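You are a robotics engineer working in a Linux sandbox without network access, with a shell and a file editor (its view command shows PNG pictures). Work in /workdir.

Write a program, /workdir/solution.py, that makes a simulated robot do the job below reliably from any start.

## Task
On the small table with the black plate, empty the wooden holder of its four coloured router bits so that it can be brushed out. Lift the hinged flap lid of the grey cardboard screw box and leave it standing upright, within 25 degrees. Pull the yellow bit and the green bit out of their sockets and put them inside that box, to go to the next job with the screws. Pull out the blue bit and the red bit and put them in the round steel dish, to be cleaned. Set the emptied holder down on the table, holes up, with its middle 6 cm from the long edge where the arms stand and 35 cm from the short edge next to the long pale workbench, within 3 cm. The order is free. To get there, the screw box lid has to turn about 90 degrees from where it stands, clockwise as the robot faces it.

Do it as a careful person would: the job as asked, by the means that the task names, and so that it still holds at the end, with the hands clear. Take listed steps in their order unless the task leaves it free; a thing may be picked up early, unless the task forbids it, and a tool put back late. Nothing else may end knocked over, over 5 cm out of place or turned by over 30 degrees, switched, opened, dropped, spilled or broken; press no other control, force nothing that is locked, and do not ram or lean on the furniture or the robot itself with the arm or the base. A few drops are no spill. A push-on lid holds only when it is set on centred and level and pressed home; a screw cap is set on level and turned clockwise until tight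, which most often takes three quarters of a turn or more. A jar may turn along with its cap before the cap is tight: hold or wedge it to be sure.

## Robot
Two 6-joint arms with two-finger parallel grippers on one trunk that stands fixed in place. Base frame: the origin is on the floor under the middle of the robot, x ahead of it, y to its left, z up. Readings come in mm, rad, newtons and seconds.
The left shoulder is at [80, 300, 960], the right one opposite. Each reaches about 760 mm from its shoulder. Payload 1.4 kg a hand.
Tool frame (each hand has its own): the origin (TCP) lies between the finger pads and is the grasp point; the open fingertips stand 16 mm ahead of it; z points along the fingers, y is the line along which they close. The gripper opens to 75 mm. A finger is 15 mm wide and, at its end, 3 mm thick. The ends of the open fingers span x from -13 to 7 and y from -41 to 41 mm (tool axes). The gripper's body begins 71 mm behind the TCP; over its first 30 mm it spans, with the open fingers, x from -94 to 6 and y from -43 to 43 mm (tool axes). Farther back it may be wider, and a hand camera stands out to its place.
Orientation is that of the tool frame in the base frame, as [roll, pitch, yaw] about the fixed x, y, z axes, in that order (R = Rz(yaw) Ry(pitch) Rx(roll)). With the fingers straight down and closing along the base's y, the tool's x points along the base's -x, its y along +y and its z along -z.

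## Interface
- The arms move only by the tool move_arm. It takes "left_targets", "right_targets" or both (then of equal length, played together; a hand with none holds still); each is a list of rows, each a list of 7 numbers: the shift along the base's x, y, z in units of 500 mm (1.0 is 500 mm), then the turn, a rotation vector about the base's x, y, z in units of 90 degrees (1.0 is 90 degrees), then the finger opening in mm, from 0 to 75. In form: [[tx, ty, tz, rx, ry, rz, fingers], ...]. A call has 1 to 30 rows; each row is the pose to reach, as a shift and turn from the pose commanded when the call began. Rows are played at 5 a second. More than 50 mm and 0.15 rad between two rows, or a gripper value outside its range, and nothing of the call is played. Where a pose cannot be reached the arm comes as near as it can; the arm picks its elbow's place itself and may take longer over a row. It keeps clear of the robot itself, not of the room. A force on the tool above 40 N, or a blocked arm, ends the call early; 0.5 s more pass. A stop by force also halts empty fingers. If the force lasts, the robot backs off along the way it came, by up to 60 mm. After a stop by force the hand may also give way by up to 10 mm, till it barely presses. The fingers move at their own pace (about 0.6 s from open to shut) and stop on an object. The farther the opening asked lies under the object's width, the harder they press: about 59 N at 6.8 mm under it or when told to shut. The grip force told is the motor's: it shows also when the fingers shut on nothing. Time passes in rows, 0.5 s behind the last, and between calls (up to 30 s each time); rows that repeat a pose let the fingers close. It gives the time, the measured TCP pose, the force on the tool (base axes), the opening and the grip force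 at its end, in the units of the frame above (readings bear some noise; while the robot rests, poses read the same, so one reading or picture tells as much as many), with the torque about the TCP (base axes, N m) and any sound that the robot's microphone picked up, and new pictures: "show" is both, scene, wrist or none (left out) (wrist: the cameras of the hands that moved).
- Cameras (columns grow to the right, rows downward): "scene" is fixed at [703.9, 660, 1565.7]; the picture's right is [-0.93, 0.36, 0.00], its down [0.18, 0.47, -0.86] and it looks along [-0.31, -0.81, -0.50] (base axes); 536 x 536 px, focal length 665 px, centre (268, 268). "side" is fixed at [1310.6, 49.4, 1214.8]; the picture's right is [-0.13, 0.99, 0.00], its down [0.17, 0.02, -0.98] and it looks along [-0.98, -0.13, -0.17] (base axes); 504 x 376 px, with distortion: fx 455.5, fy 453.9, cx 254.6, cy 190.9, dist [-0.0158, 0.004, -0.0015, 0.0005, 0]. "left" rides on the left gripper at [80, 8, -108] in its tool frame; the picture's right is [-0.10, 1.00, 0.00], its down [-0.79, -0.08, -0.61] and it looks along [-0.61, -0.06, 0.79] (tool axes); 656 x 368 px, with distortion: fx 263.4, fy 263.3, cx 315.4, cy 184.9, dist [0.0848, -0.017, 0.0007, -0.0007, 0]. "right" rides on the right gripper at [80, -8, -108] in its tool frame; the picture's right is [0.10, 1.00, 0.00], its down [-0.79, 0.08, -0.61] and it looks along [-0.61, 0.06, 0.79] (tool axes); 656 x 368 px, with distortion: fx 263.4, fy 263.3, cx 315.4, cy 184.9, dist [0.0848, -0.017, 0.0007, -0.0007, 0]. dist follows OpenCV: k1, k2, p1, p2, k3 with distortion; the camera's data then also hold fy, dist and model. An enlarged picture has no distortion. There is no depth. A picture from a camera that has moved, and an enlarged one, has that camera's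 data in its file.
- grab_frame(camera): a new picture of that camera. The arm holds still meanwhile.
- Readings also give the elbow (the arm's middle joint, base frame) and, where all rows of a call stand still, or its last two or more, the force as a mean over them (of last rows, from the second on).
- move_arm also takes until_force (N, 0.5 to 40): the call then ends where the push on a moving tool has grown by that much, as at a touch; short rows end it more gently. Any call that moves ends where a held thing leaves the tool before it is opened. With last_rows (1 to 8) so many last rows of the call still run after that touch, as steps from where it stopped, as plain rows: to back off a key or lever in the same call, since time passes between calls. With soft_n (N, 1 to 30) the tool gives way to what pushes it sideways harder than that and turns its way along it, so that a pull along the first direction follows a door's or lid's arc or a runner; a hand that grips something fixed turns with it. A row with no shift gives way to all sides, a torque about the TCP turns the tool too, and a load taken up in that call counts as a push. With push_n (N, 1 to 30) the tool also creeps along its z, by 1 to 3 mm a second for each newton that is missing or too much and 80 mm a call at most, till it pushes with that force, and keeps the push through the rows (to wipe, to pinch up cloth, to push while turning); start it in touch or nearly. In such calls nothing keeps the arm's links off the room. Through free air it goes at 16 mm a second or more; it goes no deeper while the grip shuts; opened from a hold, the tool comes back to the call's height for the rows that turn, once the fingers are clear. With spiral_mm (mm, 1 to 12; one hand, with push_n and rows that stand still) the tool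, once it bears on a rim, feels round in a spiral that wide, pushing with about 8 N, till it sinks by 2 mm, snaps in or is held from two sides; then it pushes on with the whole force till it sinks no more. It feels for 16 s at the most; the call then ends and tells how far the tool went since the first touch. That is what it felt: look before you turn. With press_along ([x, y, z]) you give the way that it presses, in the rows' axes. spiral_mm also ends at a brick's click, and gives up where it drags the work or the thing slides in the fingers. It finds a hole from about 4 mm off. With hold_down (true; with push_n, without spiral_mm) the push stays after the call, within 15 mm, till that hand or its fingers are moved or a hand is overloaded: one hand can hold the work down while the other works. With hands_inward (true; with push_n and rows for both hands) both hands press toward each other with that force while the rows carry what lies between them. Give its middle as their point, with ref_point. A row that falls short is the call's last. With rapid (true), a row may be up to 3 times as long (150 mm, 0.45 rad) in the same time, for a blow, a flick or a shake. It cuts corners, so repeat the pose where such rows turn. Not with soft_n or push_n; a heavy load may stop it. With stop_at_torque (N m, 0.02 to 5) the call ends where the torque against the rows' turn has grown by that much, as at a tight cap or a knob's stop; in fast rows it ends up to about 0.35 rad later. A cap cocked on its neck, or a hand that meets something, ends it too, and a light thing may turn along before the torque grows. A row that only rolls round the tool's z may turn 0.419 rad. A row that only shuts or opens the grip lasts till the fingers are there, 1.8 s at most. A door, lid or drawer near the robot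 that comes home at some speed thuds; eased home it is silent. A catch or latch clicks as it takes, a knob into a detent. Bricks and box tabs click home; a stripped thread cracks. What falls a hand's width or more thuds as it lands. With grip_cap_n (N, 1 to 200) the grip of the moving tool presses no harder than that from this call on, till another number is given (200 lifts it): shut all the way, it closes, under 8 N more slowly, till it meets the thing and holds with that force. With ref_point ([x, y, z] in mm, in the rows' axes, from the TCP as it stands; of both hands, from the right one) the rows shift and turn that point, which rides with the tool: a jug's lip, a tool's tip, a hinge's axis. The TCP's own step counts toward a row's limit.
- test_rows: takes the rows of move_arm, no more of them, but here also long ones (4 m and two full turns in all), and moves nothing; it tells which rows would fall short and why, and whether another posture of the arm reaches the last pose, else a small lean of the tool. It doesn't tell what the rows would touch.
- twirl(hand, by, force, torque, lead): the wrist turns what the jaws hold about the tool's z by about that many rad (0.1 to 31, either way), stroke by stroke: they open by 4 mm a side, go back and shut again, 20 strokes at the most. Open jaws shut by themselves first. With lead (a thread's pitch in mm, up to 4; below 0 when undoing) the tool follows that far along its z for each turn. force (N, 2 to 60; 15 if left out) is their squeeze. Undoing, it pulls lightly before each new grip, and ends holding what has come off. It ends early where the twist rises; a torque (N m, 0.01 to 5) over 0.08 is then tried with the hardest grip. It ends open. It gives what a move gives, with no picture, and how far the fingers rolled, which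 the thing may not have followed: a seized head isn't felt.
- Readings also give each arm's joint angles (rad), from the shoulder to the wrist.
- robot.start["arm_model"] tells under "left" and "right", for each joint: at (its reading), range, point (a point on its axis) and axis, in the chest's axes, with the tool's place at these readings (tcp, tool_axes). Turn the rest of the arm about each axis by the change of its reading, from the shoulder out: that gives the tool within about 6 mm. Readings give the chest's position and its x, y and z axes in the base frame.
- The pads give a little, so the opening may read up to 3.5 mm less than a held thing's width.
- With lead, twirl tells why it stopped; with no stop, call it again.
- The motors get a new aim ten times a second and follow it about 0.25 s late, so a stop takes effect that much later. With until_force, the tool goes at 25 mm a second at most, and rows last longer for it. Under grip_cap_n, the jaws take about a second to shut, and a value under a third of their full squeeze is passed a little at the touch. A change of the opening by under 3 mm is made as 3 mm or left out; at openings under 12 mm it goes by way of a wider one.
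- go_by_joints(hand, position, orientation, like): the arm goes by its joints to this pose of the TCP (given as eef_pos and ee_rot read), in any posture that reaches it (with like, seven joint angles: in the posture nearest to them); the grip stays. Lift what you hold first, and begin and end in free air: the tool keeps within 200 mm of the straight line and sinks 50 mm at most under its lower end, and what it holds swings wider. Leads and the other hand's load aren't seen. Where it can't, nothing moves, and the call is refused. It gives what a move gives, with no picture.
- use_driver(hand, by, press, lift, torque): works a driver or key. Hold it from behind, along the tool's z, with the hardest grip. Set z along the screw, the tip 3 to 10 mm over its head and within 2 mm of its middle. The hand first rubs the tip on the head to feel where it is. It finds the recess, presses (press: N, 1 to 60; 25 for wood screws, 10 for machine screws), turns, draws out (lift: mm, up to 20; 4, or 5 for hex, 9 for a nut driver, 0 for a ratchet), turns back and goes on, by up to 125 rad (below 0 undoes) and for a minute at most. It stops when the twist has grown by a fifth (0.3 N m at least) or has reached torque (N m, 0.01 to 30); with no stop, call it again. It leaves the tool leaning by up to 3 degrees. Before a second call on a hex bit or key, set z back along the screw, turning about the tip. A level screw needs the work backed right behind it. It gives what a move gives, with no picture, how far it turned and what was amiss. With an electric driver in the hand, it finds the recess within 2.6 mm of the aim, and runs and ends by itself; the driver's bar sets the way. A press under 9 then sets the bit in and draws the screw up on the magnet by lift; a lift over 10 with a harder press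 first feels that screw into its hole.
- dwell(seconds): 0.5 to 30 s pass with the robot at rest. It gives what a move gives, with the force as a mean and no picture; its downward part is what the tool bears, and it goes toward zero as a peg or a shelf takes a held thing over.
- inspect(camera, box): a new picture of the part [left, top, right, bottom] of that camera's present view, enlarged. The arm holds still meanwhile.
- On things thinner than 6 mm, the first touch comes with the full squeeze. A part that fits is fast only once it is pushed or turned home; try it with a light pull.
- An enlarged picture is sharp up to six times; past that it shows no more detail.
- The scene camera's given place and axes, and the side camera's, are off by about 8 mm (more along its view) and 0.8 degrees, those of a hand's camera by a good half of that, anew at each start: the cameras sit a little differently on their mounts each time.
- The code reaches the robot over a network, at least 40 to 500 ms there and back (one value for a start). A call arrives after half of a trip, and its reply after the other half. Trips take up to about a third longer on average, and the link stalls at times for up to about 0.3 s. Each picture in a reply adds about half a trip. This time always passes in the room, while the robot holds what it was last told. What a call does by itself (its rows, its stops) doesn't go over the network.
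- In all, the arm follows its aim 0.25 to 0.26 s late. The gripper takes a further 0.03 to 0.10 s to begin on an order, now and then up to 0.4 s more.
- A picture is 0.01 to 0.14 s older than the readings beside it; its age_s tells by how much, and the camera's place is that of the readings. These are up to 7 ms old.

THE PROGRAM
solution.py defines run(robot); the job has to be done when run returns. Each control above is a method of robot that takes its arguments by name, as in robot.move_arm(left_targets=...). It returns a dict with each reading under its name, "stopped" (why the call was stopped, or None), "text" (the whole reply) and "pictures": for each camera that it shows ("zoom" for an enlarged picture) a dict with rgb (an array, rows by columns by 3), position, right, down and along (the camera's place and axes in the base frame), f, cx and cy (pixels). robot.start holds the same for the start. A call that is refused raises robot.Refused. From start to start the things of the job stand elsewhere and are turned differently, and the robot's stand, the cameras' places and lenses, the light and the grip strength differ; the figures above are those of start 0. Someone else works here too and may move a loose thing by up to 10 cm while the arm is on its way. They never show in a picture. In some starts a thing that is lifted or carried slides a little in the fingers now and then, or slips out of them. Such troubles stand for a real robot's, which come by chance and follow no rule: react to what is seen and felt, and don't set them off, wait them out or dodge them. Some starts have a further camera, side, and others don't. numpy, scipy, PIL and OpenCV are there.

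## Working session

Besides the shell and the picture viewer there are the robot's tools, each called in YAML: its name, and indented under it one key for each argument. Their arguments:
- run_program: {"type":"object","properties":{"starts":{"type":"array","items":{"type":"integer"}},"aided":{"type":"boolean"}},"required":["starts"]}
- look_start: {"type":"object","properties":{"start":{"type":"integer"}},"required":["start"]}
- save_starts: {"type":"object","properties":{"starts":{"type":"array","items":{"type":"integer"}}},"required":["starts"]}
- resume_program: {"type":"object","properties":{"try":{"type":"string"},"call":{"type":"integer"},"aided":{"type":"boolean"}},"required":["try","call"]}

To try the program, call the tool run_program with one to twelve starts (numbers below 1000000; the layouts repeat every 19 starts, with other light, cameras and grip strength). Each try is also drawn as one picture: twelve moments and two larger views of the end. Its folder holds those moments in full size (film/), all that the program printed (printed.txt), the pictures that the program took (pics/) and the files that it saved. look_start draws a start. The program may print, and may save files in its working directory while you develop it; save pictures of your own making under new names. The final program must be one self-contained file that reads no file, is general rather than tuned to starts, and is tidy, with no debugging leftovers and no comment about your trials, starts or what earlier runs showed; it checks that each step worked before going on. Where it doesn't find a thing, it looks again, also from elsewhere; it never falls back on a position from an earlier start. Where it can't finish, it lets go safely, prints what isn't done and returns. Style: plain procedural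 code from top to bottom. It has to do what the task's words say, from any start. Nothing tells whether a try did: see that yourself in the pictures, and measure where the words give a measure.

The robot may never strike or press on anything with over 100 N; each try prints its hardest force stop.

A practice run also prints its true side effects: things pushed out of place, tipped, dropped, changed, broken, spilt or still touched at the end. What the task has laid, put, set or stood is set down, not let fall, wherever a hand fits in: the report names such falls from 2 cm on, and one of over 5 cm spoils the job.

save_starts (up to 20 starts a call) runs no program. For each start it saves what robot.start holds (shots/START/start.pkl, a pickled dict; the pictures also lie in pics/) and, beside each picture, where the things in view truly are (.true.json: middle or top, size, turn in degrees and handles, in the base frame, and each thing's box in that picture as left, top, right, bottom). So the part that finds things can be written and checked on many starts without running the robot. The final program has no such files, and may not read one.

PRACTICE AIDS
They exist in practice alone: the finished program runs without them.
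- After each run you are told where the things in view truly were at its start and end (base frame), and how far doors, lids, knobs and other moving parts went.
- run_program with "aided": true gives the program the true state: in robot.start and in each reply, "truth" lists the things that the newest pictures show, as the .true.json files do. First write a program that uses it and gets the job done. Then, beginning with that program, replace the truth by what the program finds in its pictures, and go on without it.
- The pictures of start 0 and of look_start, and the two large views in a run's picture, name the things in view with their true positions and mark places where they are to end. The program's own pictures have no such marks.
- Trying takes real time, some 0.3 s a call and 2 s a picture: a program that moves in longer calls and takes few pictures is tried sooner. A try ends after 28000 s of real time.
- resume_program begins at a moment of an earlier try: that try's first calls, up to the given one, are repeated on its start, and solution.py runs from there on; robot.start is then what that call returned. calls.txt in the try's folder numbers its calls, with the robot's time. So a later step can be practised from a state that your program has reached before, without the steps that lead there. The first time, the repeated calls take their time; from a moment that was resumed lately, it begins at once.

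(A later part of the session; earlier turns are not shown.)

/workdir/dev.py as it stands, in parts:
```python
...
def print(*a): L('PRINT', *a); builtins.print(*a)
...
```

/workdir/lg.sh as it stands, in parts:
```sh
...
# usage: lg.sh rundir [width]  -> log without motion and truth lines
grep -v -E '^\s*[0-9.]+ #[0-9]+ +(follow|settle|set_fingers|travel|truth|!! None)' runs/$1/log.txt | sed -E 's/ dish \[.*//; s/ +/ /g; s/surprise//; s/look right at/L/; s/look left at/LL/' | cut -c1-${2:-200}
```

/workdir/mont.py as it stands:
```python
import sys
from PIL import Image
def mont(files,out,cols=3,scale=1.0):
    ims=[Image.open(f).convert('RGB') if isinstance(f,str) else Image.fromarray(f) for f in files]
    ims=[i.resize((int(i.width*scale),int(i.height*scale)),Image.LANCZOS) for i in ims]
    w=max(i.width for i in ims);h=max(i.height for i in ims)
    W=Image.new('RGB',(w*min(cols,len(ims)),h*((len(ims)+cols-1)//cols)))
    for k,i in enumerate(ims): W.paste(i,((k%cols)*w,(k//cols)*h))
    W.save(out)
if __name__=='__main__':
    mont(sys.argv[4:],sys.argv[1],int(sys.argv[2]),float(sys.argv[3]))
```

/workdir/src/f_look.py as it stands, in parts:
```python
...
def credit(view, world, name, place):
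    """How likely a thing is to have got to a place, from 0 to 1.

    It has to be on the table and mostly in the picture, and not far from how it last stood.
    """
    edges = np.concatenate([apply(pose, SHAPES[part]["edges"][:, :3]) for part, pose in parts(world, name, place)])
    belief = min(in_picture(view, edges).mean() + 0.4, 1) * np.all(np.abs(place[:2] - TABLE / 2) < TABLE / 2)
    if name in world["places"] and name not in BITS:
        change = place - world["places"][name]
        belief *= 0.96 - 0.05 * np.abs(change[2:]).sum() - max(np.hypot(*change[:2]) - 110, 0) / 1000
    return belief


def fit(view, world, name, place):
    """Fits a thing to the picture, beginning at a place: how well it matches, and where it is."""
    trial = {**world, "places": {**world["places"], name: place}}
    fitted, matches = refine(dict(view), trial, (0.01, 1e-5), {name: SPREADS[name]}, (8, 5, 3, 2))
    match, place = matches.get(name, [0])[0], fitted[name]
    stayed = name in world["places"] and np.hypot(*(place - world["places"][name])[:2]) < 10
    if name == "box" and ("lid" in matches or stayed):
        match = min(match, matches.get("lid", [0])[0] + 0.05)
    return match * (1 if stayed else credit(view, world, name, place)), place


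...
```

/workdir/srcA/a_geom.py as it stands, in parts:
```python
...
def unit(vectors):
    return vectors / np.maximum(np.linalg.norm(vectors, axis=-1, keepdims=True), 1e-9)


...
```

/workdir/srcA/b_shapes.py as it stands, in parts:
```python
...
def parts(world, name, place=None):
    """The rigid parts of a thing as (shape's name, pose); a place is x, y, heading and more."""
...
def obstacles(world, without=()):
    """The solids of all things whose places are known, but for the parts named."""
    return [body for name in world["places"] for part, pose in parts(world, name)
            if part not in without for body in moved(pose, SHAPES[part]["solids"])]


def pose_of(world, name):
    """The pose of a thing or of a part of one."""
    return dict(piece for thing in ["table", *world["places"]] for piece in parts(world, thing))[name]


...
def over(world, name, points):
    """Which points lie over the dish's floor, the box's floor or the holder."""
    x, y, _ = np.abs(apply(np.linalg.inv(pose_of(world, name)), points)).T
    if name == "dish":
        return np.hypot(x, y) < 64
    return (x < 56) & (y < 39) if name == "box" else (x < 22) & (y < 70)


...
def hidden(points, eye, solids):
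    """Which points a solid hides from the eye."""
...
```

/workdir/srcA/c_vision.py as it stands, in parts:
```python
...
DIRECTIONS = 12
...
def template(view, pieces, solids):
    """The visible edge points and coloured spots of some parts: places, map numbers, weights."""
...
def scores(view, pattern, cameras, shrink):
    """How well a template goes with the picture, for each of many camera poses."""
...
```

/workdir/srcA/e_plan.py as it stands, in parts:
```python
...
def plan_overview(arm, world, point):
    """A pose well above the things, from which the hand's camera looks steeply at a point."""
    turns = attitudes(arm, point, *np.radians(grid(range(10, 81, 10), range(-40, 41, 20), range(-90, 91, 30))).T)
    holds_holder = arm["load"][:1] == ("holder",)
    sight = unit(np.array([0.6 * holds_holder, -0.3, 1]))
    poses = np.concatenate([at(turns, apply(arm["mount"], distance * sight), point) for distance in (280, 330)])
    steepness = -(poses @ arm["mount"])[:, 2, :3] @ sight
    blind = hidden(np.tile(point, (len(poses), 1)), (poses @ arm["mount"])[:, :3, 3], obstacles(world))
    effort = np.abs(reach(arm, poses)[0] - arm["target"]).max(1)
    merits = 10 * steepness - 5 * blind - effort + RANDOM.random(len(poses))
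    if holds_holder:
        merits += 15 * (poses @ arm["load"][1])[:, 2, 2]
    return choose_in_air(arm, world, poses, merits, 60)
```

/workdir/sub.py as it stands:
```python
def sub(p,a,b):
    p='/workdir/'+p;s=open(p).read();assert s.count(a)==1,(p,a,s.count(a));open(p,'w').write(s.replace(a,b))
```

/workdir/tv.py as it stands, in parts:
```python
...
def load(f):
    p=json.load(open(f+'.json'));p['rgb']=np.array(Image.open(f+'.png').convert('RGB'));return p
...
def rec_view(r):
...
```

run_program:
  starts: [0,3,5,8,13,16]
  aided: true

```text
start 0: the program ran to its end; ended at 251 s after 158 calls; force stops 0; side effects: none; picture: runs/017_start0/film.png
truly, at the start (base frame, mm): screw box lid middle [599.0, -313.0, 945.0], turned to -0.0 degrees (shut 0.0, open 150.0); cove router bit middle [489.0, -221.0, 914.0], turned -50.0 degrees; screw box middle [598.0, -305.0, 912.0], turned -177.0 degrees; flush trim router bit middle [489.0, -253.0, 922.0], turned -30.0 degrees; dovetail router bit middle [489.0, -189.0, 915.0], turned -70.0 degrees; steel parts dish middle [625.0, -65.0, 901.0], turned 136.0 degrees; straight router bit middle [489.0, -157.0, 918.0], turned -90.0 degrees; router bit holder middle [489.0, -205.0, 895.0], turned -90.0 degrees; router table front edge top [400.0, 0.0, 880.0], turned -90.0 degrees; front right middle plate screw middle [487.0, -47.0, 873.0], slid to -0.0 (shut 0.0, open 8.0); front left middle plate screw middle [488.0, 49.0, 873.0], slid to -0.0 (shut 0.0, open 8.0); thick pine board middle [540.0, -660.0, 897.0], turned -87.0 degrees; cream driver bit middle [707.0, 133.0, 909.0], turned to -0.0 degrees (shut 0.0, open 360.0)
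truly, at the end (base frame, mm): screw box lid middle [602.0, -365.0, 993.0], turned to 92.4 degrees (shut 0.0, open 150.0); cove router bit middle [611.0, -313.0, 904.0], turned -16.0 degrees; screw box middle [598.0, -305.0, 912.0], turned -177.0 degrees; flush trim router bit middle [600.0, -284.0, 900.0], turned 122.0 degrees; dovetail router bit middle [630.0, -68.0, 892.0], turned -171.0 degrees; steel parts dish middle [625.0, -66.0, 901.0], turned 137.0 degrees; straight router bit middle [656.0, -63.0, 892.0], turned -4.0 degrees; router bit holder middle [418.0, 0.0, 895.0], turned -70.0 degrees; router table front edge top [400.0, 0.0, 880.0], turned -90.0 degrees; front left middle plate screw middle [488.0, 49.0, 873.0], slid to -0.0 (shut 0.0, open 8.0)
truly, parts that move: screw box lid turns from 0 (shut) to 150 (open) degrees: -0 at the start, -0 to 92.4 on the way, 92.4 at the end; front right middle plate screw slides from 0 (shut) to 8 (open) mm: -0 at the start, -0 to -0 on the way, -0 at the end; front left middle plate screw slides from 0 (shut) to 8 (open) mm: -0 at the start, -0 to -0 on the way, -0 at the end; cream driver bit turns from 0 (shut) to 360 (open) degrees: -0 at the start, -0 to -0 on the way, -0 at the end; back right corner plate screw slides from 0 (shut) to 8 (open) mm: -0 at the start, -0 to -0 on the way, -0 at the end; right side plate screw slides from 0 (shut) to 8 (open) mm: -0 at the start, -0 to -0 on the way, -0 at the end; back left middle plate screw slides from 0 (shut) to 8 (open) mm: -0 at the start, -0 to -0 on the way, -0 at the end; cream driver trigger slides from 0 (shut) to 8 (open) mm: -0 at the start, -0 to -0 on the way, -0 at the end
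the blue bit into the dish: the right hand has lost its hold
the green bit into the box: the right hand has lost its hold
all done

start 3: the program ran to its end; ended at 399 s after 188 calls; force stops 0; side effects: cove bit on the floor; spilled 5 ml or g; something was spilt; picture: runs/017_start3/film.png
truly, at the start (base frame, mm): screw box lid middle [620.0, -191.0, 945.0], turned to -0.0 degrees (shut 0.0, open 150.0); cove router bit middle [489.0, -121.0, 914.0], turned -50.0 degrees; screw box middle [628.0, -195.0, 912.0], turned 64.0 degrees; flush trim router bit middle [489.0, -153.0, 922.0], turned -30.0 degrees; dovetail router bit middle [489.0, -89.0, 915.0], turned -70.0 degrees; steel parts dish middle [564.0, 124.0, 901.0], turned -42.0 degrees; straight router bit middle [489.0, -57.0, 918.0], turned -90.0 degrees; router bit holder middle [489.0, -105.0, 895.0], turned -90.0 degrees; router table front edge top [400.0, 100.0, 880.0], turned -90.0 degrees; front left corner plate screw middle [488.0, 245.0, 873.0], slid to -0.0 (shut 0.0, open 8.0); thick pine board middle [540.0, -560.0, 897.0], turned -87.0 degrees; front right middle plate screw middle [487.0, 53.0, 873.0], slid to -0.0 (shut 0.0, open 8.0); cream driver bit middle [707.0, 233.0, 909.0], turned to -0.0 degrees (shut 0.0, open 360.0)
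truly, at the end (base frame, mm): screw box lid middle [578.0, -171.0, 993.0], turned to 85.8 degrees (shut 0.0, open 150.0); cove router bit middle [-161.0, -440.0, 11.0], turned 47.0 degrees; screw box middle [628.0, -195.0, 912.0], turned 64.0 degrees; flush trim router bit middle [626.0, -167.0, 898.0], turned -123.0 degrees; dovetail router bit middle [585.0, 137.0, 901.0], turned 100.0 degrees; steel parts dish middle [564.0, 124.0, 901.0], turned -42.0 degrees; straight router bit middle [579.0, 117.0, 892.0], turned -57.0 degrees; router bit holder middle [417.0, 101.0, 895.0], turned -105.0 degrees; router table front edge top [400.0, 100.0, 880.0], turned -90.0 degrees; front left corner plate screw middle [488.0, 245.0, 873.0], slid to -0.0 (shut 0.0, open 8.0); front right corner plate screw middle [487.0, -43.0, 873.0], slid to -0.0 (shut 0.0, open 8.0); thick pine board middle [540.0, -560.0, 897.0], turned -87.0 degrees; front right middle plate screw middle [487.0, 53.0, 873.0], slid to -0.0 (shut 0.0, open 8.0); right side plate screw middle [600.0, -43.0, 873.0], slid to -0.0 (shut 0.0, open 8.0)
truly, parts that move: screw box lid turns from 0 (shut) to 150 (open) degrees: -0 at the start, -0 to 92 on the way, 85.8 at the end; front left corner plate screw slides from 0 (shut) to 8 (open) mm: -0 at the start, -0 to -0 on the way, -0 at the end; front right middle plate screw slides from 0 (shut) to 8 (open) mm: -0 at the start, -0 to -0 on the way, -0 at the end; cream driver bit turns from 0 (shut) to 360 (open) degrees: -0 at the start, -0 to -0 on the way, -0 at the end; front left middle plate screw slides from 0 (shut) to 8 (open) mm: -0 at the start, -0 to -0 on the way, -0 at the end; left side plate screw slides from 0 (shut) to 8 (open) mm: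 -0 at the start, -0 to -0 on the way, -0 at the end; back left corner plate screw slides from 0 (shut) to 8 (open) mm: 3 at the start, 3 to 3 on the way, 3 at the end; right side plate screw slides from 0 (shut) to 8 (open) mm: -0 at the start, -0 to -0 on the way, -0 at the end
the red bit into the dish: the right hand has lost its hold
the lid upright: the lid stands at -0 degrees
the yellow bit into the box: the right hand has lost its hold
the yellow bit is nowhere to be seen
not done: the yellow bit into the box

start 5: the program ran to its end; ended at 633 s after 367 calls; force stops 0; side effects: none; picture: runs/017_start5/film.png
truly, at the start (base frame, mm): screw box lid middle [636.0, -183.0, 945.0], turned to -0.0 degrees (shut 0.0, open 150.0); cove router bit middle [489.0, -121.0, 914.0], turned -50.0 degrees; screw box middle [628.0, -185.0, 912.0], turned -76.0 degrees; flush trim router bit middle [489.0, -153.0, 922.0], turned -30.0 degrees; dovetail router bit middle [489.0, -89.0, 915.0], turned -70.0 degrees; steel parts dish middle [626.0, 74.0, 901.0], turned 28.0 degrees; straight router bit middle [489.0, -57.0, 918.0], turned -90.0 degrees; router bit holder middle [489.0, -105.0, 895.0], turned -90.0 degrees; router table front edge top [400.0, 100.0, 880.0], turned -90.0 degrees; thick pine board middle [540.0, -560.0, 897.0], turned -87.0 degrees; cream driver bit middle [707.0, 233.0, 909.0], turned to -0.0 degrees (shut 0.0, open 360.0)
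truly, at the end (base frame, mm): screw box lid middle [686.0, -171.0, 993.0], turned to 91.2 degrees (shut 0.0, open 150.0); cove router bit middle [631.0, -188.0, 910.0], turned -115.0 degrees; screw box middle [628.0, -185.0, 912.0], turned -76.0 degrees; flush trim router bit middle [626.0, -176.0, 900.0], turned 75.0 degrees; dovetail router bit middle [640.0, 87.0, 892.0], turned -55.0 degrees; steel parts dish middle [626.0, 74.0, 901.0], turned 28.0 degrees; straight router bit middle [607.0, -1.0, 888.0], turned -142.0 degrees; router bit holder middle [421.0, 98.0, 895.0], turned -95.0 degrees; router table front edge top [400.0, 100.0, 880.0], turned -90.0 degrees; front right corner plate screw middle [487.0, -43.0, 873.0], slid to -0.0 (shut 0.0, open 8.0); thick pine board middle [540.0, -560.0, 897.0], turned -87.0 degrees; front right middle plate screw middle [487.0, 53.0, 873.0], slid to -0.0 (shut 0.0, open 8.0); right side plate screw middle [600.0, -43.0, 873.0], slid to -0.0 (shut 0.0, open 8.0)
truly, parts that move: screw box lid turns from 0 (shut) to 150 (open) degrees: -0 at the start, -0 to 91.2 on the way, 91.2 at the end; cream driver bit turns from 0 (shut) to 360 (open) degrees: -0 at the start, -0 to -0 on the way, -0 at the end; front left middle plate screw slides from 0 (shut) to 8 (open) mm: -0 at the start, -0 to -0 on the way, -0 at the end; right side plate screw slides from 0 (shut) to 8 (open) mm: -0 at the start, -0 to -0 on the way, -0 at the end; back left middle plate screw slides from 0 (shut) to 8 (open) mm: -0 at the start, -0 to -0 on the way, -0 at the end; front right middle plate screw slides from 0 (shut) to 8 (open) mm: -0 at the start, -0 to -0 on the way, -0 at the end; back right corner plate screw slides from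 0 (shut) to 8 (open) mm: -0 at the start, -0 to -0 on the way, -0 at the end; cream driver trigger slides from 0 (shut) to 8 (open) mm: -0 at the start, -0 to -0 on the way, -0 at the end
the red bit into the dish: the left hand has lost its hold
the red bit into the dish: the grip missed the red bit
the red bit into the dish: there is no way to reach it
the red bit into the dish: there is no way to reach it
the yellow bit into the box: the right hand has lost its hold
the yellow bit into the box: the grip missed the yellow bit
the yellow bit into the box: the grip missed the yellow bit
the yellow bit into the box: the grip missed the yellow bit
the red bit into the dish: there is no way to reach it
the red bit into the dish: there is no way to reach it
the red bit into the dish: there is no way to reach it
the red bit into the dish: there is no way to reach it
the red bit into the dish: there is no way to reach it
the red bit into the dish: there is no way to reach it
the red bit into the dish: there is no way to reach it
the red bit into the dish: there is no way to reach it
not done: the red bit into the dish

start 8: the program ran to its end; ended at 360 s after 198 calls; force stops 0; side effects: none; picture: runs/017_start8/film.png
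truly, at the start (base frame, mm): screw box lid middle [745.0, -195.0, 945.0], turned to -0.0 degrees (shut 0.0, open 150.0); cove router bit middle [489.0, -121.0, 914.0], turned -50.0 degrees; screw box middle [739.0, -189.0, 912.0], turned -135.0 degrees; flush trim router bit middle [489.0, -153.0, 922.0], turned -30.0 degrees; dovetail router bit middle [489.0, -89.0, 915.0], turned -70.0 degrees; steel parts dish middle [639.0, 76.0, 901.0], turned -163.0 degrees; straight router bit middle [489.0, -57.0, 918.0], turned -90.0 degrees; router bit holder middle [489.0, -105.0, 895.0], turned -90.0 degrees; router table front edge top [400.0, 100.0, 880.0], turned -90.0 degrees; front left corner plate screw middle [488.0, 245.0, 873.0], slid to -0.0 (shut 0.0, open 8.0); thick pine board middle [540.0, -560.0, 897.0], turned -87.0 degrees; front right middle plate screw middle [487.0, 53.0, 873.0], slid to -0.0 (shut 0.0, open 8.0); pencil middle [635.0, -600.0, 884.0], turned -86.0 degrees; cream driver bit middle [707.0, 233.0, 909.0], turned to -0.0 degrees (shut 0.0, open 360.0); grey rag middle [767.0, -517.0, 908.0], its own corners [[732.0, -454.0, 885.0], [831.0, -526.0, 887.0], [672.0, -630.0, 915.0], [804.0, -493.0, 944.0]], 20% lying open
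truly, at the end (base frame, mm): screw box lid middle [782.0, -232.0, 993.0], turned to 92.2 degrees (shut 0.0, open 150.0); cove router bit middle [730.0, -187.0, 913.0], turned 6.0 degrees; screw box middle [739.0, -189.0, 912.0], turned -135.0 degrees; flush trim router bit middle [724.0, -186.0, 902.0], turned -101.0 degrees; dovetail router bit middle [627.0, 104.0, 892.0], turned 110.0 degrees; steel parts dish middle [639.0, 76.0, 901.0], turned -163.0 degrees; straight router bit middle [673.0, 75.0, 892.0], turned -3.0 degrees; router bit holder middle [420.0, 98.0, 895.0], turned -110.0 degrees; router table front edge top [400.0, 100.0, 880.0], turned -90.0 degrees; front right corner plate screw middle [487.0, -43.0, 873.0], slid to -0.0 (shut 0.0, open 8.0); thick pine board middle [540.0, -560.0, 897.0], turned -87.0 degrees; front right middle plate screw middle [487.0, 53.0, 873.0], slid to -0.0 (shut 0.0, open 8.0); left side plate screw middle [599.0, 245.0, 873.0], slid to -0.0 (shut 0.0, open 8.0); pencil middle [635.0, -600.0, 884.0], turned -86.0 degrees
truly, parts that move: screw box lid turns from 0 (shut) to 150 (open) degrees: -0 at the start, -0 to 92.2 on the way, 92.2 at the end; front left corner plate screw slides from 0 (shut) to 8 (open) mm: -0 at the start, -0 to -0 on the way, -0 at the end; front right middle plate screw slides from 0 (shut) to 8 (open) mm: -0 at the start, -0 to -0 on the way, -0 at the end; cream driver bit turns from 0 (shut) to 360 (open) degrees: -0 at the start, -0 to -0 on the way, -0 at the end; front left middle plate screw slides from 0 (shut) to 8 (open) mm: -0 at the start, -0 to -0 on the way, -0 at the end; right side plate screw slides from 0 (shut) to 8 (open) mm: -0 at the start, -0 to -0 on the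 way, -0 at the end; back right corner plate screw slides from 0 (shut) to 8 (open) mm: -0 at the start, -0 to -0 on the way, -0 at the end; cream driver direction switch slides from -4 (shut) to 4 (open) mm: -4 at the start, -4 to -4 on the way, -4 at the end
the green bit into the box: the right hand has lost its hold
the yellow bit into the box: the right hand has lost its hold
all done

start 13: the program ran to its end; ended at 240 s after 140 calls; force stops 0; side effects: none; picture: runs/017_start13/film.png
truly, at the start (base frame, mm): screw box lid middle [615.0, -199.0, 945.0], turned to -0.0 degrees (shut 0.0, open 150.0); cove router bit middle [489.0, -121.0, 914.0], turned -50.0 degrees; screw box middle [614.0, -191.0, 912.0], turned -174.0 degrees; flush trim router bit middle [489.0, -153.0, 922.0], turned -30.0 degrees; dovetail router bit middle [489.0, -89.0, 915.0], turned -70.0 degrees; steel parts dish middle [570.0, 125.0, 901.0], turned -165.0 degrees; straight router bit middle [489.0, -57.0, 918.0], turned -90.0 degrees; router bit holder middle [489.0, -105.0, 895.0], turned -90.0 degrees; router table front edge top [400.0, 100.0, 880.0], turned -90.0 degrees; front left corner plate screw middle [488.0, 245.0, 873.0], slid to -0.0 (shut 0.0, open 8.0); thick pine board middle [540.0, -560.0, 897.0], turned -87.0 degrees; front right middle plate screw middle [487.0, 53.0, 873.0], slid to -0.0 (shut 0.0, open 8.0); pencil middle [635.0, -600.0, 884.0], turned -86.0 degrees; cream driver bit middle [707.0, 233.0, 909.0], turned to -0.0 degrees (shut 0.0, open 360.0); grey rag middle [767.0, -517.0, 908.0], its own corners [[732.0, -454.0, 885.0], [831.0, -526.0, 887.0], [672.0, -630.0, 915.0], [804.0, -493.0, 944.0]], 20%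 lying open
truly, at the end (base frame, mm): screw box lid middle [620.0, -247.0, 993.0], turned to 87.0 degrees (shut 0.0, open 150.0); cove router bit middle [625.0, -169.0, 910.0], turned -7.0 degrees; screw box middle [614.0, -191.0, 912.0], turned -174.0 degrees; flush trim router bit middle [628.0, -177.0, 899.0], turned -16.0 degrees; dovetail router bit middle [586.0, 100.0, 892.0], turned -44.0 degrees; steel parts dish middle [570.0, 123.0, 901.0], turned -164.0 degrees; straight router bit middle [539.0, 113.0, 892.0], turned -160.0 degrees; router bit holder middle [419.0, 99.0, 895.0], turned -90.0 degrees; router table front edge top [400.0, 100.0, 880.0], turned -90.0 degrees; front left corner plate screw middle [488.0, 245.0, 873.0], slid to -0.0 (shut 0.0, open 8.0); front left middle plate screw middle [488.0, 149.0, 873.0], slid to -0.0 (shut 0.0, open 8.0); front right corner plate screw middle [487.0, -43.0, 873.0], slid to -0.0 (shut 0.0, open 8.0); thick pine board middle [540.0, -560.0, 897.0], turned -87.0 degrees; left side plate screw middle [599.0, 245.0, 873.0], slid to -0.0 (shut 0.0, open 8.0); pencil middle [635.0, -600.0, 884.0], turned -86.0 degrees
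truly, parts that move: screw box lid turns from 0 (shut) to 150 (open) degrees: -0 at the start, -0 to 91.5 on the way, 87 at the end; front left corner plate screw slides from 0 (shut) to 8 (open) mm: -0 at the start, -0 to -0 on the way, -0 at the end; front right middle plate screw slides from 0 (shut) to 8 (open) mm: -0 at the start, -0 to -0 on the way, -0 at the end; cream driver bit turns from 0 (shut) to 360 (open) degrees: -0 at the start, -0 to -0 on the way, -0 at the end; left side plate screw slides from 0 (shut) to 8 (open) mm: -0 at the start, -0 to -0 on the way, -0 at the end; right side plate screw slides from 0 (shut) to 8 (open) mm: -0 at the start, -0 to -0 on the way, -0 at the end; cream driver trigger slides from 0 (shut) to 8 (open) mm: -0 at the start, -0 to -0 on the way, -0 at the end; cream driver direction switch slides from -4 (shut) to 4 (open) mm: -4 at the start, -4 to -4 on the way, -4 at the end
the blue bit into the dish: the right hand has lost its hold
the lid upright: the lid stands at -0 degrees
the yellow bit into the box: the right hand has lost its hold
all done

start 16: the program ran to its end; ended at 344 s after 166 calls; force stops 0; side effects: none; picture: runs/017_start16/film.png
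truly, at the start (base frame, mm): screw box lid middle [667.0, -196.0, 945.0], turned to -0.0 degrees (shut 0.0, open 150.0); cove router bit middle [489.0, -121.0, 914.0], turned -50.0 degrees; screw box middle [662.0, -189.0, 912.0], turned -142.0 degrees; flush trim router bit middle [489.0, -153.0, 922.0], turned -30.0 degrees; dovetail router bit middle [489.0, -89.0, 915.0], turned -70.0 degrees; steel parts dish middle [594.0, 126.0, 901.0], turned 174.0 degrees; straight router bit middle [489.0, -57.0, 918.0], turned -90.0 degrees; router bit holder middle [489.0, -105.0, 895.0], turned -90.0 degrees; router table front edge top [400.0, 100.0, 880.0], turned -90.0 degrees; front left corner plate screw middle [488.0, 245.0, 873.0], slid to -0.0 (shut 0.0, open 8.0); thick pine board middle [540.0, -560.0, 897.0], turned -87.0 degrees; front right middle plate screw middle [487.0, 53.0, 873.0], slid to -0.0 (shut 0.0, open 8.0); pencil middle [635.0, -600.0, 884.0], turned -86.0 degrees; cream driver bit middle [707.0, 233.0, 909.0], turned to -0.0 degrees (shut 0.0, open 360.0); grey rag middle [767.0, -517.0, 908.0], its own corners [[732.0, -454.0, 885.0], [831.0, -526.0, 887.0], [672.0, -630.0, 915.0], [804.0, -493.0, 944.0]], 20% lying open
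truly, at the end (base frame, mm): screw box lid middle [698.0, -234.0, 993.0], turned to 88.3 degrees (shut 0.0, open 150.0); cove router bit middle [675.0, -185.0, 905.0], turned 10.0 degrees; screw box middle [662.0, -189.0, 912.0], turned -141.0 degrees; flush trim router bit middle [686.0, -221.0, 904.0], turned 134.0 degrees; dovetail router bit middle [599.0, 128.0, 892.0], turned -60.0 degrees; steel parts dish middle [595.0, 126.0, 901.0], turned 174.0 degrees; straight router bit middle [627.0, 116.0, 892.0], turned -13.0 degrees; router bit holder middle [419.0, 101.0, 895.0], turned -105.0 degrees; router table front edge top [400.0, 100.0, 880.0], turned -90.0 degrees; front left corner plate screw middle [488.0, 245.0, 873.0], slid to -0.0 (shut 0.0, open 8.0); front left middle plate screw middle [488.0, 149.0, 873.0], slid to -0.0 (shut 0.0, open 8.0); front right corner plate screw middle [487.0, -43.0, 873.0], slid to -0.0 (shut 0.0, open 8.0); thick pine board middle [540.0, -560.0, 897.0], turned -87.0 degrees; front right middle plate screw middle [487.0, 53.0, 873.0], slid to -0.0 (shut 0.0, open 8.0); left side plate screw middle [599.0, 245.0, 873.0], slid to -0.0 (shut 0.0, open 8.0); pencil middle [635.0, -600.0, 884.0], turned -86.0 degrees
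truly, parts that move: screw box lid turns from 0 (shut) to 150 (open) degrees: -0 at the start, -0 to 88.4 on the way, 88.3 at the end; front left corner plate screw slides from 0 (shut) to 8 (open) mm: -0 at the start, -0 to -0 on the way, -0 at the end; front right middle plate screw slides from 0 (shut) to 8 (open) mm: -0 at the start, -0 to -0 on the way, -0 at the end; cream driver bit turns from 0 (shut) to 360 (open) degrees: -0 at the start, -0 to -0 on the way, -0 at the end; front left middle plate screw slides from 0 (shut) to 8 (open) mm: -0 at the start, -0 to -0 on the way, -0 at the end; left side plate screw slides from 0 (shut) to 8 (open) mm: -0 at the start, -0 to -0 on the way, -0 at the end; right side plate screw slides from 0 (shut) to 8 (open) mm: -0 at the start, -0 to -0 on the way, -0 at the end; back right corner plate screw slides from 0 (shut) to 8 (open) mm: -0 at the start, -0 to -0 on the way, -0 at the end
the green bit into the box: the right hand has lost its hold
all done
```

```bash
cd /workdir && python ev.py 017 420; f(){ sed -E 's/ +/ /g; s/(dish|holder|box) \[[^]]*\] ?//g; s/yaw None tilt None//; s/ now None//; s/surprise//' | cut -c1-${1:-170}; }; for s in 3 13; do echo == $s; grep -B16 -m1 "lid stands at" runs/017_start$s/log.txt | f; done
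```

```text
017_start0 #0 fakes {np.str_('blue'): 18, np.str_('green'): 8} []; #45 FAKE DROP blue; #47 the blue bit into the dish: the right hand has lost its hold; #77 FAKE DROP green; #79 the green bit into the box: the right hand has lost its hold; #84 find_in green f263 True; #134 ?dish; #142 ?dish
017_start3 #0 fakes {np.str_('red'): 11, np.str_('yellow'): 17} []; #23 FAKE DROP red; #25 the red bit into the dish: the right hand has lost its hold; #30 find_in red f263 True; #89 lookFAIL; #98 the lid upright: the lid stands at -0 degrees; #134 FAKE DROP yellow; #136 the yellow bit into the box: the right hand has lost its hold; #141 find_in yellow f263 False; #143 find_in yellow f263 False; #145 find_in yellow f263 False; 
017_start5 #0 fakes {np.str_('red'): 13, np.str_('yellow'): 14} []; #27 FAKE DROP red; #29 the red bit into the dish: the left hand has lost its hold; #37 ?holder; #43 ?holder; #49 ?holder; #52 ?holder; #56 the red bit into the dish: the grip missed the red bit; #59 ?holder; #61 find_in red f263 True; #61 the red bit into the dish: there is no way to reach it; #66 find_in red f263 False; #68 find_in red f263 True; #68 the red b
017_start8 #0 fakes {np.str_('green'): 6, np.str_('yellow'): 5} []; #17 ?box; #26 ?box; #39 ?box; #57 ?box; #65 ?box; #73 ?box; #77 ?box; #111 FAKE DROP green; #113 the green bit into the box: the right hand has lost its hold; #145 FAKE DROP yellow; #146 holder moved [-3. -1.  0.]; #147 the yellow bit into the box: the right hand has lost its hold
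017_start13 #0 fakes {np.str_('blue'): 22, np.str_('yellow'): 23} []; #48 FAKE DROP blue; #50 the blue bit into the dish: the right hand has lost its hold; #66 the lid upright: the lid stands at -0 degrees; #108 FAKE DROP yellow; #110 the yellow bit into the box: the right hand has lost its hold
017_start16 #0 fakes {np.str_('green'): 17, np.str_('holder'): 22} []; #19 ?box; #25 ?box; #31 ?box; #34 ?box; #39 ?box; #43 ?box; #60 ?box; #66 ?box; #81 ?box; #115 FAKE DROP green; #117 the green bit into the box: the right hand has lost its hold
== 3
 200.5 #90 truth green [331. 8. 54.] yaw -131.0 tilt 77
 200.5 #90 follow right [336. -5.2 57.2] err [-0.3 0.8 -2.5] gap 11.5 F [11.8, -2.6, -3.8]
 201.6 #91 truth green [331. 8. 54.] yaw -131.0 tilt 76
 202.8 #92 truth green [332. 9. 59.] yaw -129.0 tilt 76
 203.9 #93 truth green [333. 8. 59.] yaw -129.0 tilt 76
 203.9 #93 settle right [337.8 -6.9 62.4] err [ 1.5 -0.9 2.8] gap 11.5 F [-6.7, 1.0, -0.2]
 208.0 #94 truth lid [243. 67. 103.]  now 51.3
 208.0 #94 truth green [280. 33. 129.] yaw -130.0 tilt 76
 212.0 #95 truth lid [214. 81. 113.]  now 92.0
 212.0 #95 truth green [244. 53. 186.] yaw -129.0 tilt 76
 212.0 #95 follow right [248.6 39.1 188.5] err [-0.5 1.7 -0.1] gap 11.5 F [-0.4, 0.5, -3.7]
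 216.1 #96 truth green [243. 57. 182.] yaw -86.0 tilt 5
 220.1 #97 truth green [172. 22. 210.] yaw -10.0 tilt 68
 220.1 #97 travel right [165.8 36.2 217. ] err [-0.6 1.4 -0.7] gap 11.5 F [-4.0, -2.2, -4.7]
 220.1 #98 look right at [167.7 34. 218.6]  [ 1.9 -2.3 1.6] [ 0.5 -0.2 -0.4] bht 0.74: t0.75/175 h0.76/86 b0.71/95 
 220.1 #98 fit_lid True -0.0 true 92.0
 220.1 #98 PRINT the lid upright: the lid stands at -0 degrees
== 13
 89.9 #55 in_goal blue True
 102.3 #57 travel right [197.8 142.9 99.7] err [ 2.2 -0.6 -0.6] gap 0.0 F [-0.1, 1.3, 2.2]
 102.3 #58 look right at [195.7 142.5 96.6]  [-2.1 -0.3 -3.1] [-0.5 1.2 0.1] bhlt 0.67: t0.67/40 h0.64/89 b0.71/112 l0.74/61 
 104.3 #59 set_fingers right [195.1 143.4 96.5] err [ 1.6 0.1 -0.9] gap 70.0 F [-1.1, -1.9, 0.4]
 105.6 #60 travel right [254.3 135.5 115. ] err [-0.6 1.8 2.9] gap 70.0 F [-12.0, -9.3, 1.2]
 105.6 #60 settle right [254.3 135.5 115. ] err [-0.6 1.8 2.9] gap 70.0 F [-12.0, -9.3, 1.2]
 105.6 #61 look right at [255.6 136.8 114.2]  [ 1.3 1.3 -0.8] [ 0.3 -0.1 -0.1] blt 0.62: t0.52/29 b0.66/119 l0.68/54 
 105.6 #61 approach right box -2.5 p66 s69 r-69
 107.8 #62 follow right [256.7 120.5 89.1] err [0.3 0.9 0.7] gap 70.0 F [7.2, 6.2, -1.0]
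 107.8 #62 settle right [256.7 120.5 89.1] err [0.3 0.9 0.7] gap 70.0 F [7.2, 6.2, -1.0]
 111.7 #63 truth lid [257. 32. 103.]  now 50.3
 115.3 #64 truth lid [261. 0. 113.]  now 91.5
 115.3 #64 follow right [266.2 21. 210.4] err [ 0.1 -2. -2.5] gap 70.0 F [6.9, 2.0, -1.1]
 117.8 #65 travel right [132.8 31.4 235.9] err [-3.6 -1.6 1.1] gap 70.0 F [5.5, 2.4, 3.7]
 117.8 #66 look right at [132.7 32.9 237.2]  [-0.1 1.5 1.3] [-0.1 0.1 -0.3] bhlt 0.73: t0.82/117 h0.66/26 b0.67/111 l0.55/20 
 117.8 #66 fit_lid True -0.1 true 91.5
 117.8 #66 PRINT the lid upright: the lid stands at -0 degrees
```

```bash
cd /workdir && cat > t30.py <<'EOF'
from tv import *
rng=np.random.default_rng(2);R=[]
for d in sorted(glob.glob('runs/01[3457]_start*')):
    R+=[(d[5:],r) for r in pickle.load(open(d+'/rec.pkl','rb')) if r['ok']]
R=[R[i] for i in rng.permutation(len(R))[:500]];out={}
def col(v,w,pieces):
    p,c,wt=template(v,pieces,obstacles(w));k=c>=DIRECTIONS
    if k.sum()<3 or wt[~k].sum()<20: return None
    return scores(v,(p[k],c[k],wt[k]),v['pose'][None],1)[0]*(wt[k].sum()+20)/wt[k].sum()
for run,r in R:
    v,w,arm=rec_view(r);w['places']={k:p for k,p in r['places'].items() if k in w['places']}
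    up=w['places']['box'][3]>0.5 if 'box' in w['places'] else None
    if up is None or abs(np.degrees(w['places']['box'][3])-r['truth']['lid']['now'])>10: continue
    for n,pieces in (('box up' if up else 'box shut',parts(w,'box')),('lid up' if up else 'lid shut',parts(w,'box')[1:]),('holder','holder' in w['places'] and parts(w,'holder')),('table',parts(w,'table'))):
        c=pieces and col(v,w,pieces)
        if c: out.setdefault(n,[]).append(c)
    if r['tool'][2,3]>130:
        w['places']['box']=np.append(w['places']['box'][:3],0 if up else 1.57)
        for n,pieces in (('box',parts(w,'box')),('lid',parts(w,'box')[1:])):
            c=col(v,w,pieces)
            if c is not None: out.setdefault('WRONG %s '%n+('shut' if up else 'up'),[]).append(c)
for n in sorted(out): print(n,len(out[n]),np.percentile(out[n],[1,5,25,50,75,95]).round(2))
EOF
python t30.py
```

```text
WRONG box shut 63 [0.32 0.38 0.51 0.55 0.59 0.76]
WRONG box up 37 [0.27 0.39 0.52 0.61 0.73 0.85]
WRONG lid shut 59 [0.21 0.22 0.27 0.32 0.36 0.44]
WRONG lid up 28 [0.   0.   0.12 0.22 0.41 0.74]
box shut 100 [0.12 0.16 0.53 0.76 0.89 1.  ]
box up 200 [0.4  0.63 0.8  0.89 0.97 1.  ]
holder 315 [0.32 0.42 0.55 0.74 0.92 1.  ]
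lid shut 66 [0.29 0.39 0.62 0.73 0.92 0.99]
lid up 150 [0.17 0.25 0.76 0.99 1.   1.  ]
table 477 [0.65 0.73 0.85 0.91 0.95 1.  ]
```

```bash
cd /workdir && cat > /tmp/e.py <<'EOF'
from sub import sub
sub('src/f_look.py','''        change = place - world["places"][name]
        belief *= 0.96 - 0.05 * np.abs(change[2:]).sum() - max(np.hypot(*change[:2]) - 110, 0) / 1000
''','''        change = place - world["places"][name]
        shift = np.hypot(*change[:2])
        belief = 1 if shift < 10 else belief * (0.96 - max(shift - 110, 0) / 1000)
        belief *= 1 - 0.06 * np.abs(change[2:]).sum()
''')
sub('src/f_look.py','''    return match * (1 if stayed else credit(view, world, name, place)), place''','''    return match * credit(view, world, name, place), place''')
sub('src/e_plan.py','''    blind = hidden(np.tile(point, (len(poses), 1)), (poses @ arm["mount"])[:, :3, 3], obstacles(world))
''','''    eyes = (poses @ arm["mount"])[:, :3, 3]
    blind = hidden(np.tile(point, (len(poses), 1)), eyes, obstacles(world))
''')
sub('src/e_plan.py','''    if holds_holder:
        merits +=''','''    if "box" in world["places"] and over(world, "box", [point])[0]:
        lid = pose_of(world, "lid")
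        merits += 12 * np.minimum(np.abs(unit(eyes - lid[:3, 3]) @ lid[:3, 2]), 0.4)
    if holds_holder:
        merits +=''')
sub('src/e_plan.py','''    """A pose well above the things, from which the hand's camera looks steeply at a point."""
''','''    """A pose well above the things, from which the hand's camera looks steeply at a point.

    The box's lid is not looked at edge-on. The holder, if held, is kept level and looked past.
    """
''')
EOF
PYTHONPATH=. python /tmp/e.py; for s in 8 16; do ./lg.sh 017_start$s 210 | grep -E '\?box' | sed -E 's/ +\[[^]]*\] +\[[^]]*\] / /' | head -7; done; f(){ sed -E 's/ +/ /g; s/(dish|holder|box) \[[^]]*\] ?//g; s/yaw None tilt None//; s/ now None//; s/surprise//' | cut -c1-${1:-170}; }; awk '/FAKE DROP red/{f=1} f' runs/017_start5/log.txt | grep -v -E "settle|travel" | head -42 | f 200
```

```text
 11.6 #10 L [-0.8 1.5 -1.8] dht ?box 0.71: t0.80/96 d0.67/75 h0.67/110
 29.3 #17 LL [0.7 0. 0.1] ht ?box 0.60: t0.78/84 h0.54/60 b0.47/71 l0.46/20 || 0.58: t0.67/104 b0.46/70 || 0.63: t0.71/96 h0.54/59
 51.5 #26 LL [ 0.2 0.1 -0.3] ht ?box 0.62: t0.78/88 h0.58/77 b0.49/70 || 0.60: t0.67/112 b0.52/69 || 0.64: t0.72/99 h0.57/77
 79.4 #39 LL [ 0. 0. -0.3] ht ?box 0.57: t0.72/56 h0.57/60 b0.49/76 l0.42/23 || 0.51: t0.50/68 b0.53/71 || 0.61: t0.67/67 h0.57/60
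 114.3 #57 L [-0.1 -0.2 0.4] dht ?box 0.68: t0.79/189 d0.59/38 h0.65/89 b0.48/50 || 0.69: t0.77/193 h0.65/89 b0.48/50 || 0.67: t0.74/206 d0.59/38 b0.48/50 || 0.71: t0.76/198
 130.3 #65 L [-0.2 0.1 0.3] dht ?box 0.69: t0.79/181 d0.56/33 h0.65/94 b0.47/45 || 0.69: t0.78/185 h0.65/94 b0.47/45 || 0.67: t0.74/199 d0.56/33 b0.47/45 || 0.70: t0.77/191 
 146.7 #73 L [-0.2 -0. 0.4] dht ?box 0.69: t0.79/184 d0.57/34 h0.66/94 b0.46/45 || 0.69: t0.78/188 h0.66/94 b0.46/45 || 0.67: t0.74/201 d0.57/34 b0.46/45 || 0.71: t0.77/193 d
 16.3 #11 L [-6.2 -0.7 4.3] dht ?box 0.74: t0.78/186 d0.75/52 h0.69/131
 38.0 #19 LL [0.8 0.9 0.1] ht ?box 0.58: t0.73/91 h0.56/78 b0.44/66 || 0.55: t0.63/115 b0.44/66 || 0.61: t0.68/102 h0.55/79
 59.9 #25 LL [ 0.1 0.1 -0.4] ht ?box 0.58: t0.73/95 h0.57/83 b0.44/76 l0.47/26 || 0.56: t0.65/117 b0.44/75 l0.46/26 || 0.62: t0.67/106 h0.56/83
 78.8 #31 LL [0. 0.1 0.1] ht ?box 0.58: t0.72/88 h0.55/77 b0.46/65 || 0.56: t0.63/112 b0.46/65 || 0.60: t0.66/99 h0.55/77
 82.7 #34 LL [-0. -0.1 -0.1] ht ?box 0.56: t0.69/89 h0.53/73 b0.44/66 || 0.53: t0.61/116 b0.40/68 || 0.60: t0.67/102 h0.54/74
 90.5 #39 LL [ 0. 0.2 -0.1] ht ?box 0.49: t0.50/57 h0.50/59 b0.50/67 || 0.50: t0.53/71 b0.50/67 || 0.53: t0.56/70 h0.52/58
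 99.4 #43 LL [-0.8 0.3 0.7] dt ?box 0.61: t0.75/118 d0.69/67 h0.51/22 b0.48/128 l0.53/56 || 0.61: t0.77/118 h0.52/21 b0.48/130 l0.52/54 || 0.62: t0.74/121 d0.68/67 b0.48/129
 39.0 #27 PRINT FAKE DROP red
 43.0 #28 truth blue [128. 161. 35.] yaw -69.0 tilt 1
 43.0 #28 truth red [140. 198. 37.] yaw -21.0 tilt 86
 46.1 #29 PRINT the red bit into the dish: the left hand has lost its hold
 51.7 #32 look left at [105.4 337.6 188.5]  [ 0.7 2.5 -2.9] [-0.3 -0.7 0.3] bdhlt 0.71: t0.80/142 d0.67/54 h0.55/35 b0.68/80 l0.64/33 
 53.0 #34 look left at [105.1 335.6 190.2]  [ 0.4 1. -0.9] [ 0.2 -0.3 0.4] bdhlt 0.71: t0.79/146 d0.66/52 h0.55/36 b0.69/81 l0.66/34 
 53.0 #34 in_socket red True
 53.0 #34 plan_taking left red -2.2 p52 s-45 r-24 2s
 61.5 #37 look left at [110.1 267.6 92. ]  [-1.5 -0.7 1.8] [0.3 0.4 0.3] bdt ?holder 0.56: t0.71/71 d0.47/26 h0.46/72 b0.55/108 l0.32/21 || 0.54: t0.60/98 h0.48/71 b0.55/108 l0.34/21 || 0.59: t0.61/90
 70.9 #40 look right at [ 57.9 147.7 181.3]  [ 0.5 -1.9 3.1] [-0.2 -0.6 -0.2] bdhlt 0.71: t0.85/149 d0.65/39 h0.64/129 b0.66/85 l0.70/38 
 70.9 #40 plan_taking left red -2.2 p52 s-45 r-24 2s
 81.2 #43 look left at [112.5 268.9 89.4]  [-0.3 0.5 0.3] [ 0.1 -0. 0.1] bdt ?holder 0.58: t0.72/72 d0.62/26 h0.45/68 b0.57/105 l0.41/20 || 0.53: t0.53/99 h0.48/69 b0.58/106 l0.41/20 || 0.61: t0.63/91
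 91.7 #46 look right at [ 68.2 152.5 181.6]  [-0.6 1.2 0.3] [ 0. -0.4 0.2] dht 0.70: t0.77/179 d0.71/70 h0.61/128 
 91.7 #46 plan_taking left red -2.2 p53 s-45 r-24 2s
 103.1 #49 look left at [112.6 268. 87. ]  [ 0.3 -0.1 0.4] [ 0. -0.1 0. ] bdt ?holder 0.58: t0.73/72 d0.61/26 h0.46/67 b0.57/106 l0.41/20 || 0.54: t0.57/99 h0.46/66 b0.57/106 l0.42/20 || 0.60: t0.62/9
 105.5 #50 set_fingers left [115.4 266.9 89.3] err [ 3.7 -0.9 0.7] gap 27.0 F [-0.6, 0.9, -0.5]
 106.5 #52 look left at [118.8 233.2 81. ]  [ 0.1 0.4 -0.4] [0.2 0.1 0. ] bt ?holder 0.57: t0.72/78 h0.40/64 b0.58/107 l0.35/20 || 0.60: t0.61/99 b0.60/107 l0.36/20 || 0.55: t0.69/92 h0.39/66 
 106.5 #52 approach left red -2.2 p53 s-45 r-23
 109.3 #53 truth blue [127. 161. 35.] yaw -69.0 tilt 1
 109.3 #53 truth red [139. 198. 37.] yaw -22.0 tilt 86
 109.3 #53 follow left [128.5 197.2 54. ] err [ 1.1 -0.1 -0.5] gap 27.0 F [-4.4, 3.5, -0.6]
 110.8 #54 truth yellow [128. 126. 34.] yaw -49.0 tilt 0
 110.8 #54 truth green [128. 94. 42.] yaw -29.0 tilt 0
 110.8 #54 truth blue [127. 158. 35.] yaw -63.0 tilt 0
 110.8 #54 truth red [141. 194. 37.] yaw -25.0 tilt 86
 110.8 #54 truth yaw -90.0 tilt 0
 110.8 #54 set_fingers left [131.9 196.5 58.5] err [ 4.5 -0.8 4. ] gap 0.0 F [-1.9, 2.2, 1.1]
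 112.2 #55 truth red [231. 240. 8.] yaw 25.0 tilt 87
 112.2 #55 set_fingers left [131.8 196.1 59.1] err [ 4.4 -1.2 4.5] gap 27.0 F [-0.9, 1.3, 1.2]
 114.1 #56 truth red [247. 249. 8.] yaw -142.0 tilt 87
 114.1 #56 follow left [120.5 233.3 79.6] err [ 1.2 0.7 -1.9] gap 27.0 F [5.2, -3.1, -0.6]
 114.1 #56 PRINT the red bit into the dish: the grip missed the red bit
 120.8 #59 look left at [ 41.5 249. 150.5]  [-1.5 -3.7 -2.4] [ 0.2 0. -0.3] blt ?holder 0.62: t0.78/85 h0.49/115 b0.65/182 l0.64/85 || 0.66: t0.69/101 b0.65/182 l0.66/85 || 0.58: t0.70/100 h0.50/114 
 122.6 #61 look left at [ 26.5 270.1 194.4]  [0.2 0.4 0.2] [-0.3 -0. 0. ] bhlt 0.64: t0.77/105 h0.54/111 b0.63/177 l0.66/80 
 122.6 #61 in_socket red False
 122.6 #61 in_goal red False
 122.6 #61 find_in red f263 True red [ -0.2 -3.1 -53. 447.6] 0s
 122.6 #61 plan_taking None 2s
 122.6 #61 PRINT the red bit into the dish: there is no way to reach it
 128.8 #64 look left at [ 2.2 276.5 157.7]  [ 1.6 -1. 0.4] [ 0. 0.2 -0.1] bhlt 0.65: t0.80/82 h0.57/146 b0.65/213 l0.69/99 red [ -0.2 -3.1 -53. 447.6]
 130.1 #66 look left at [ 2.1 275.4 158.8]  [ 0.6 -1.2 0.7] [ 0. 0. -0.1] bhlt 0.64: t0.78/83 h0.57/145 b0.65/212 l0.70/99 
 130.1 #66 in_socket red False
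```

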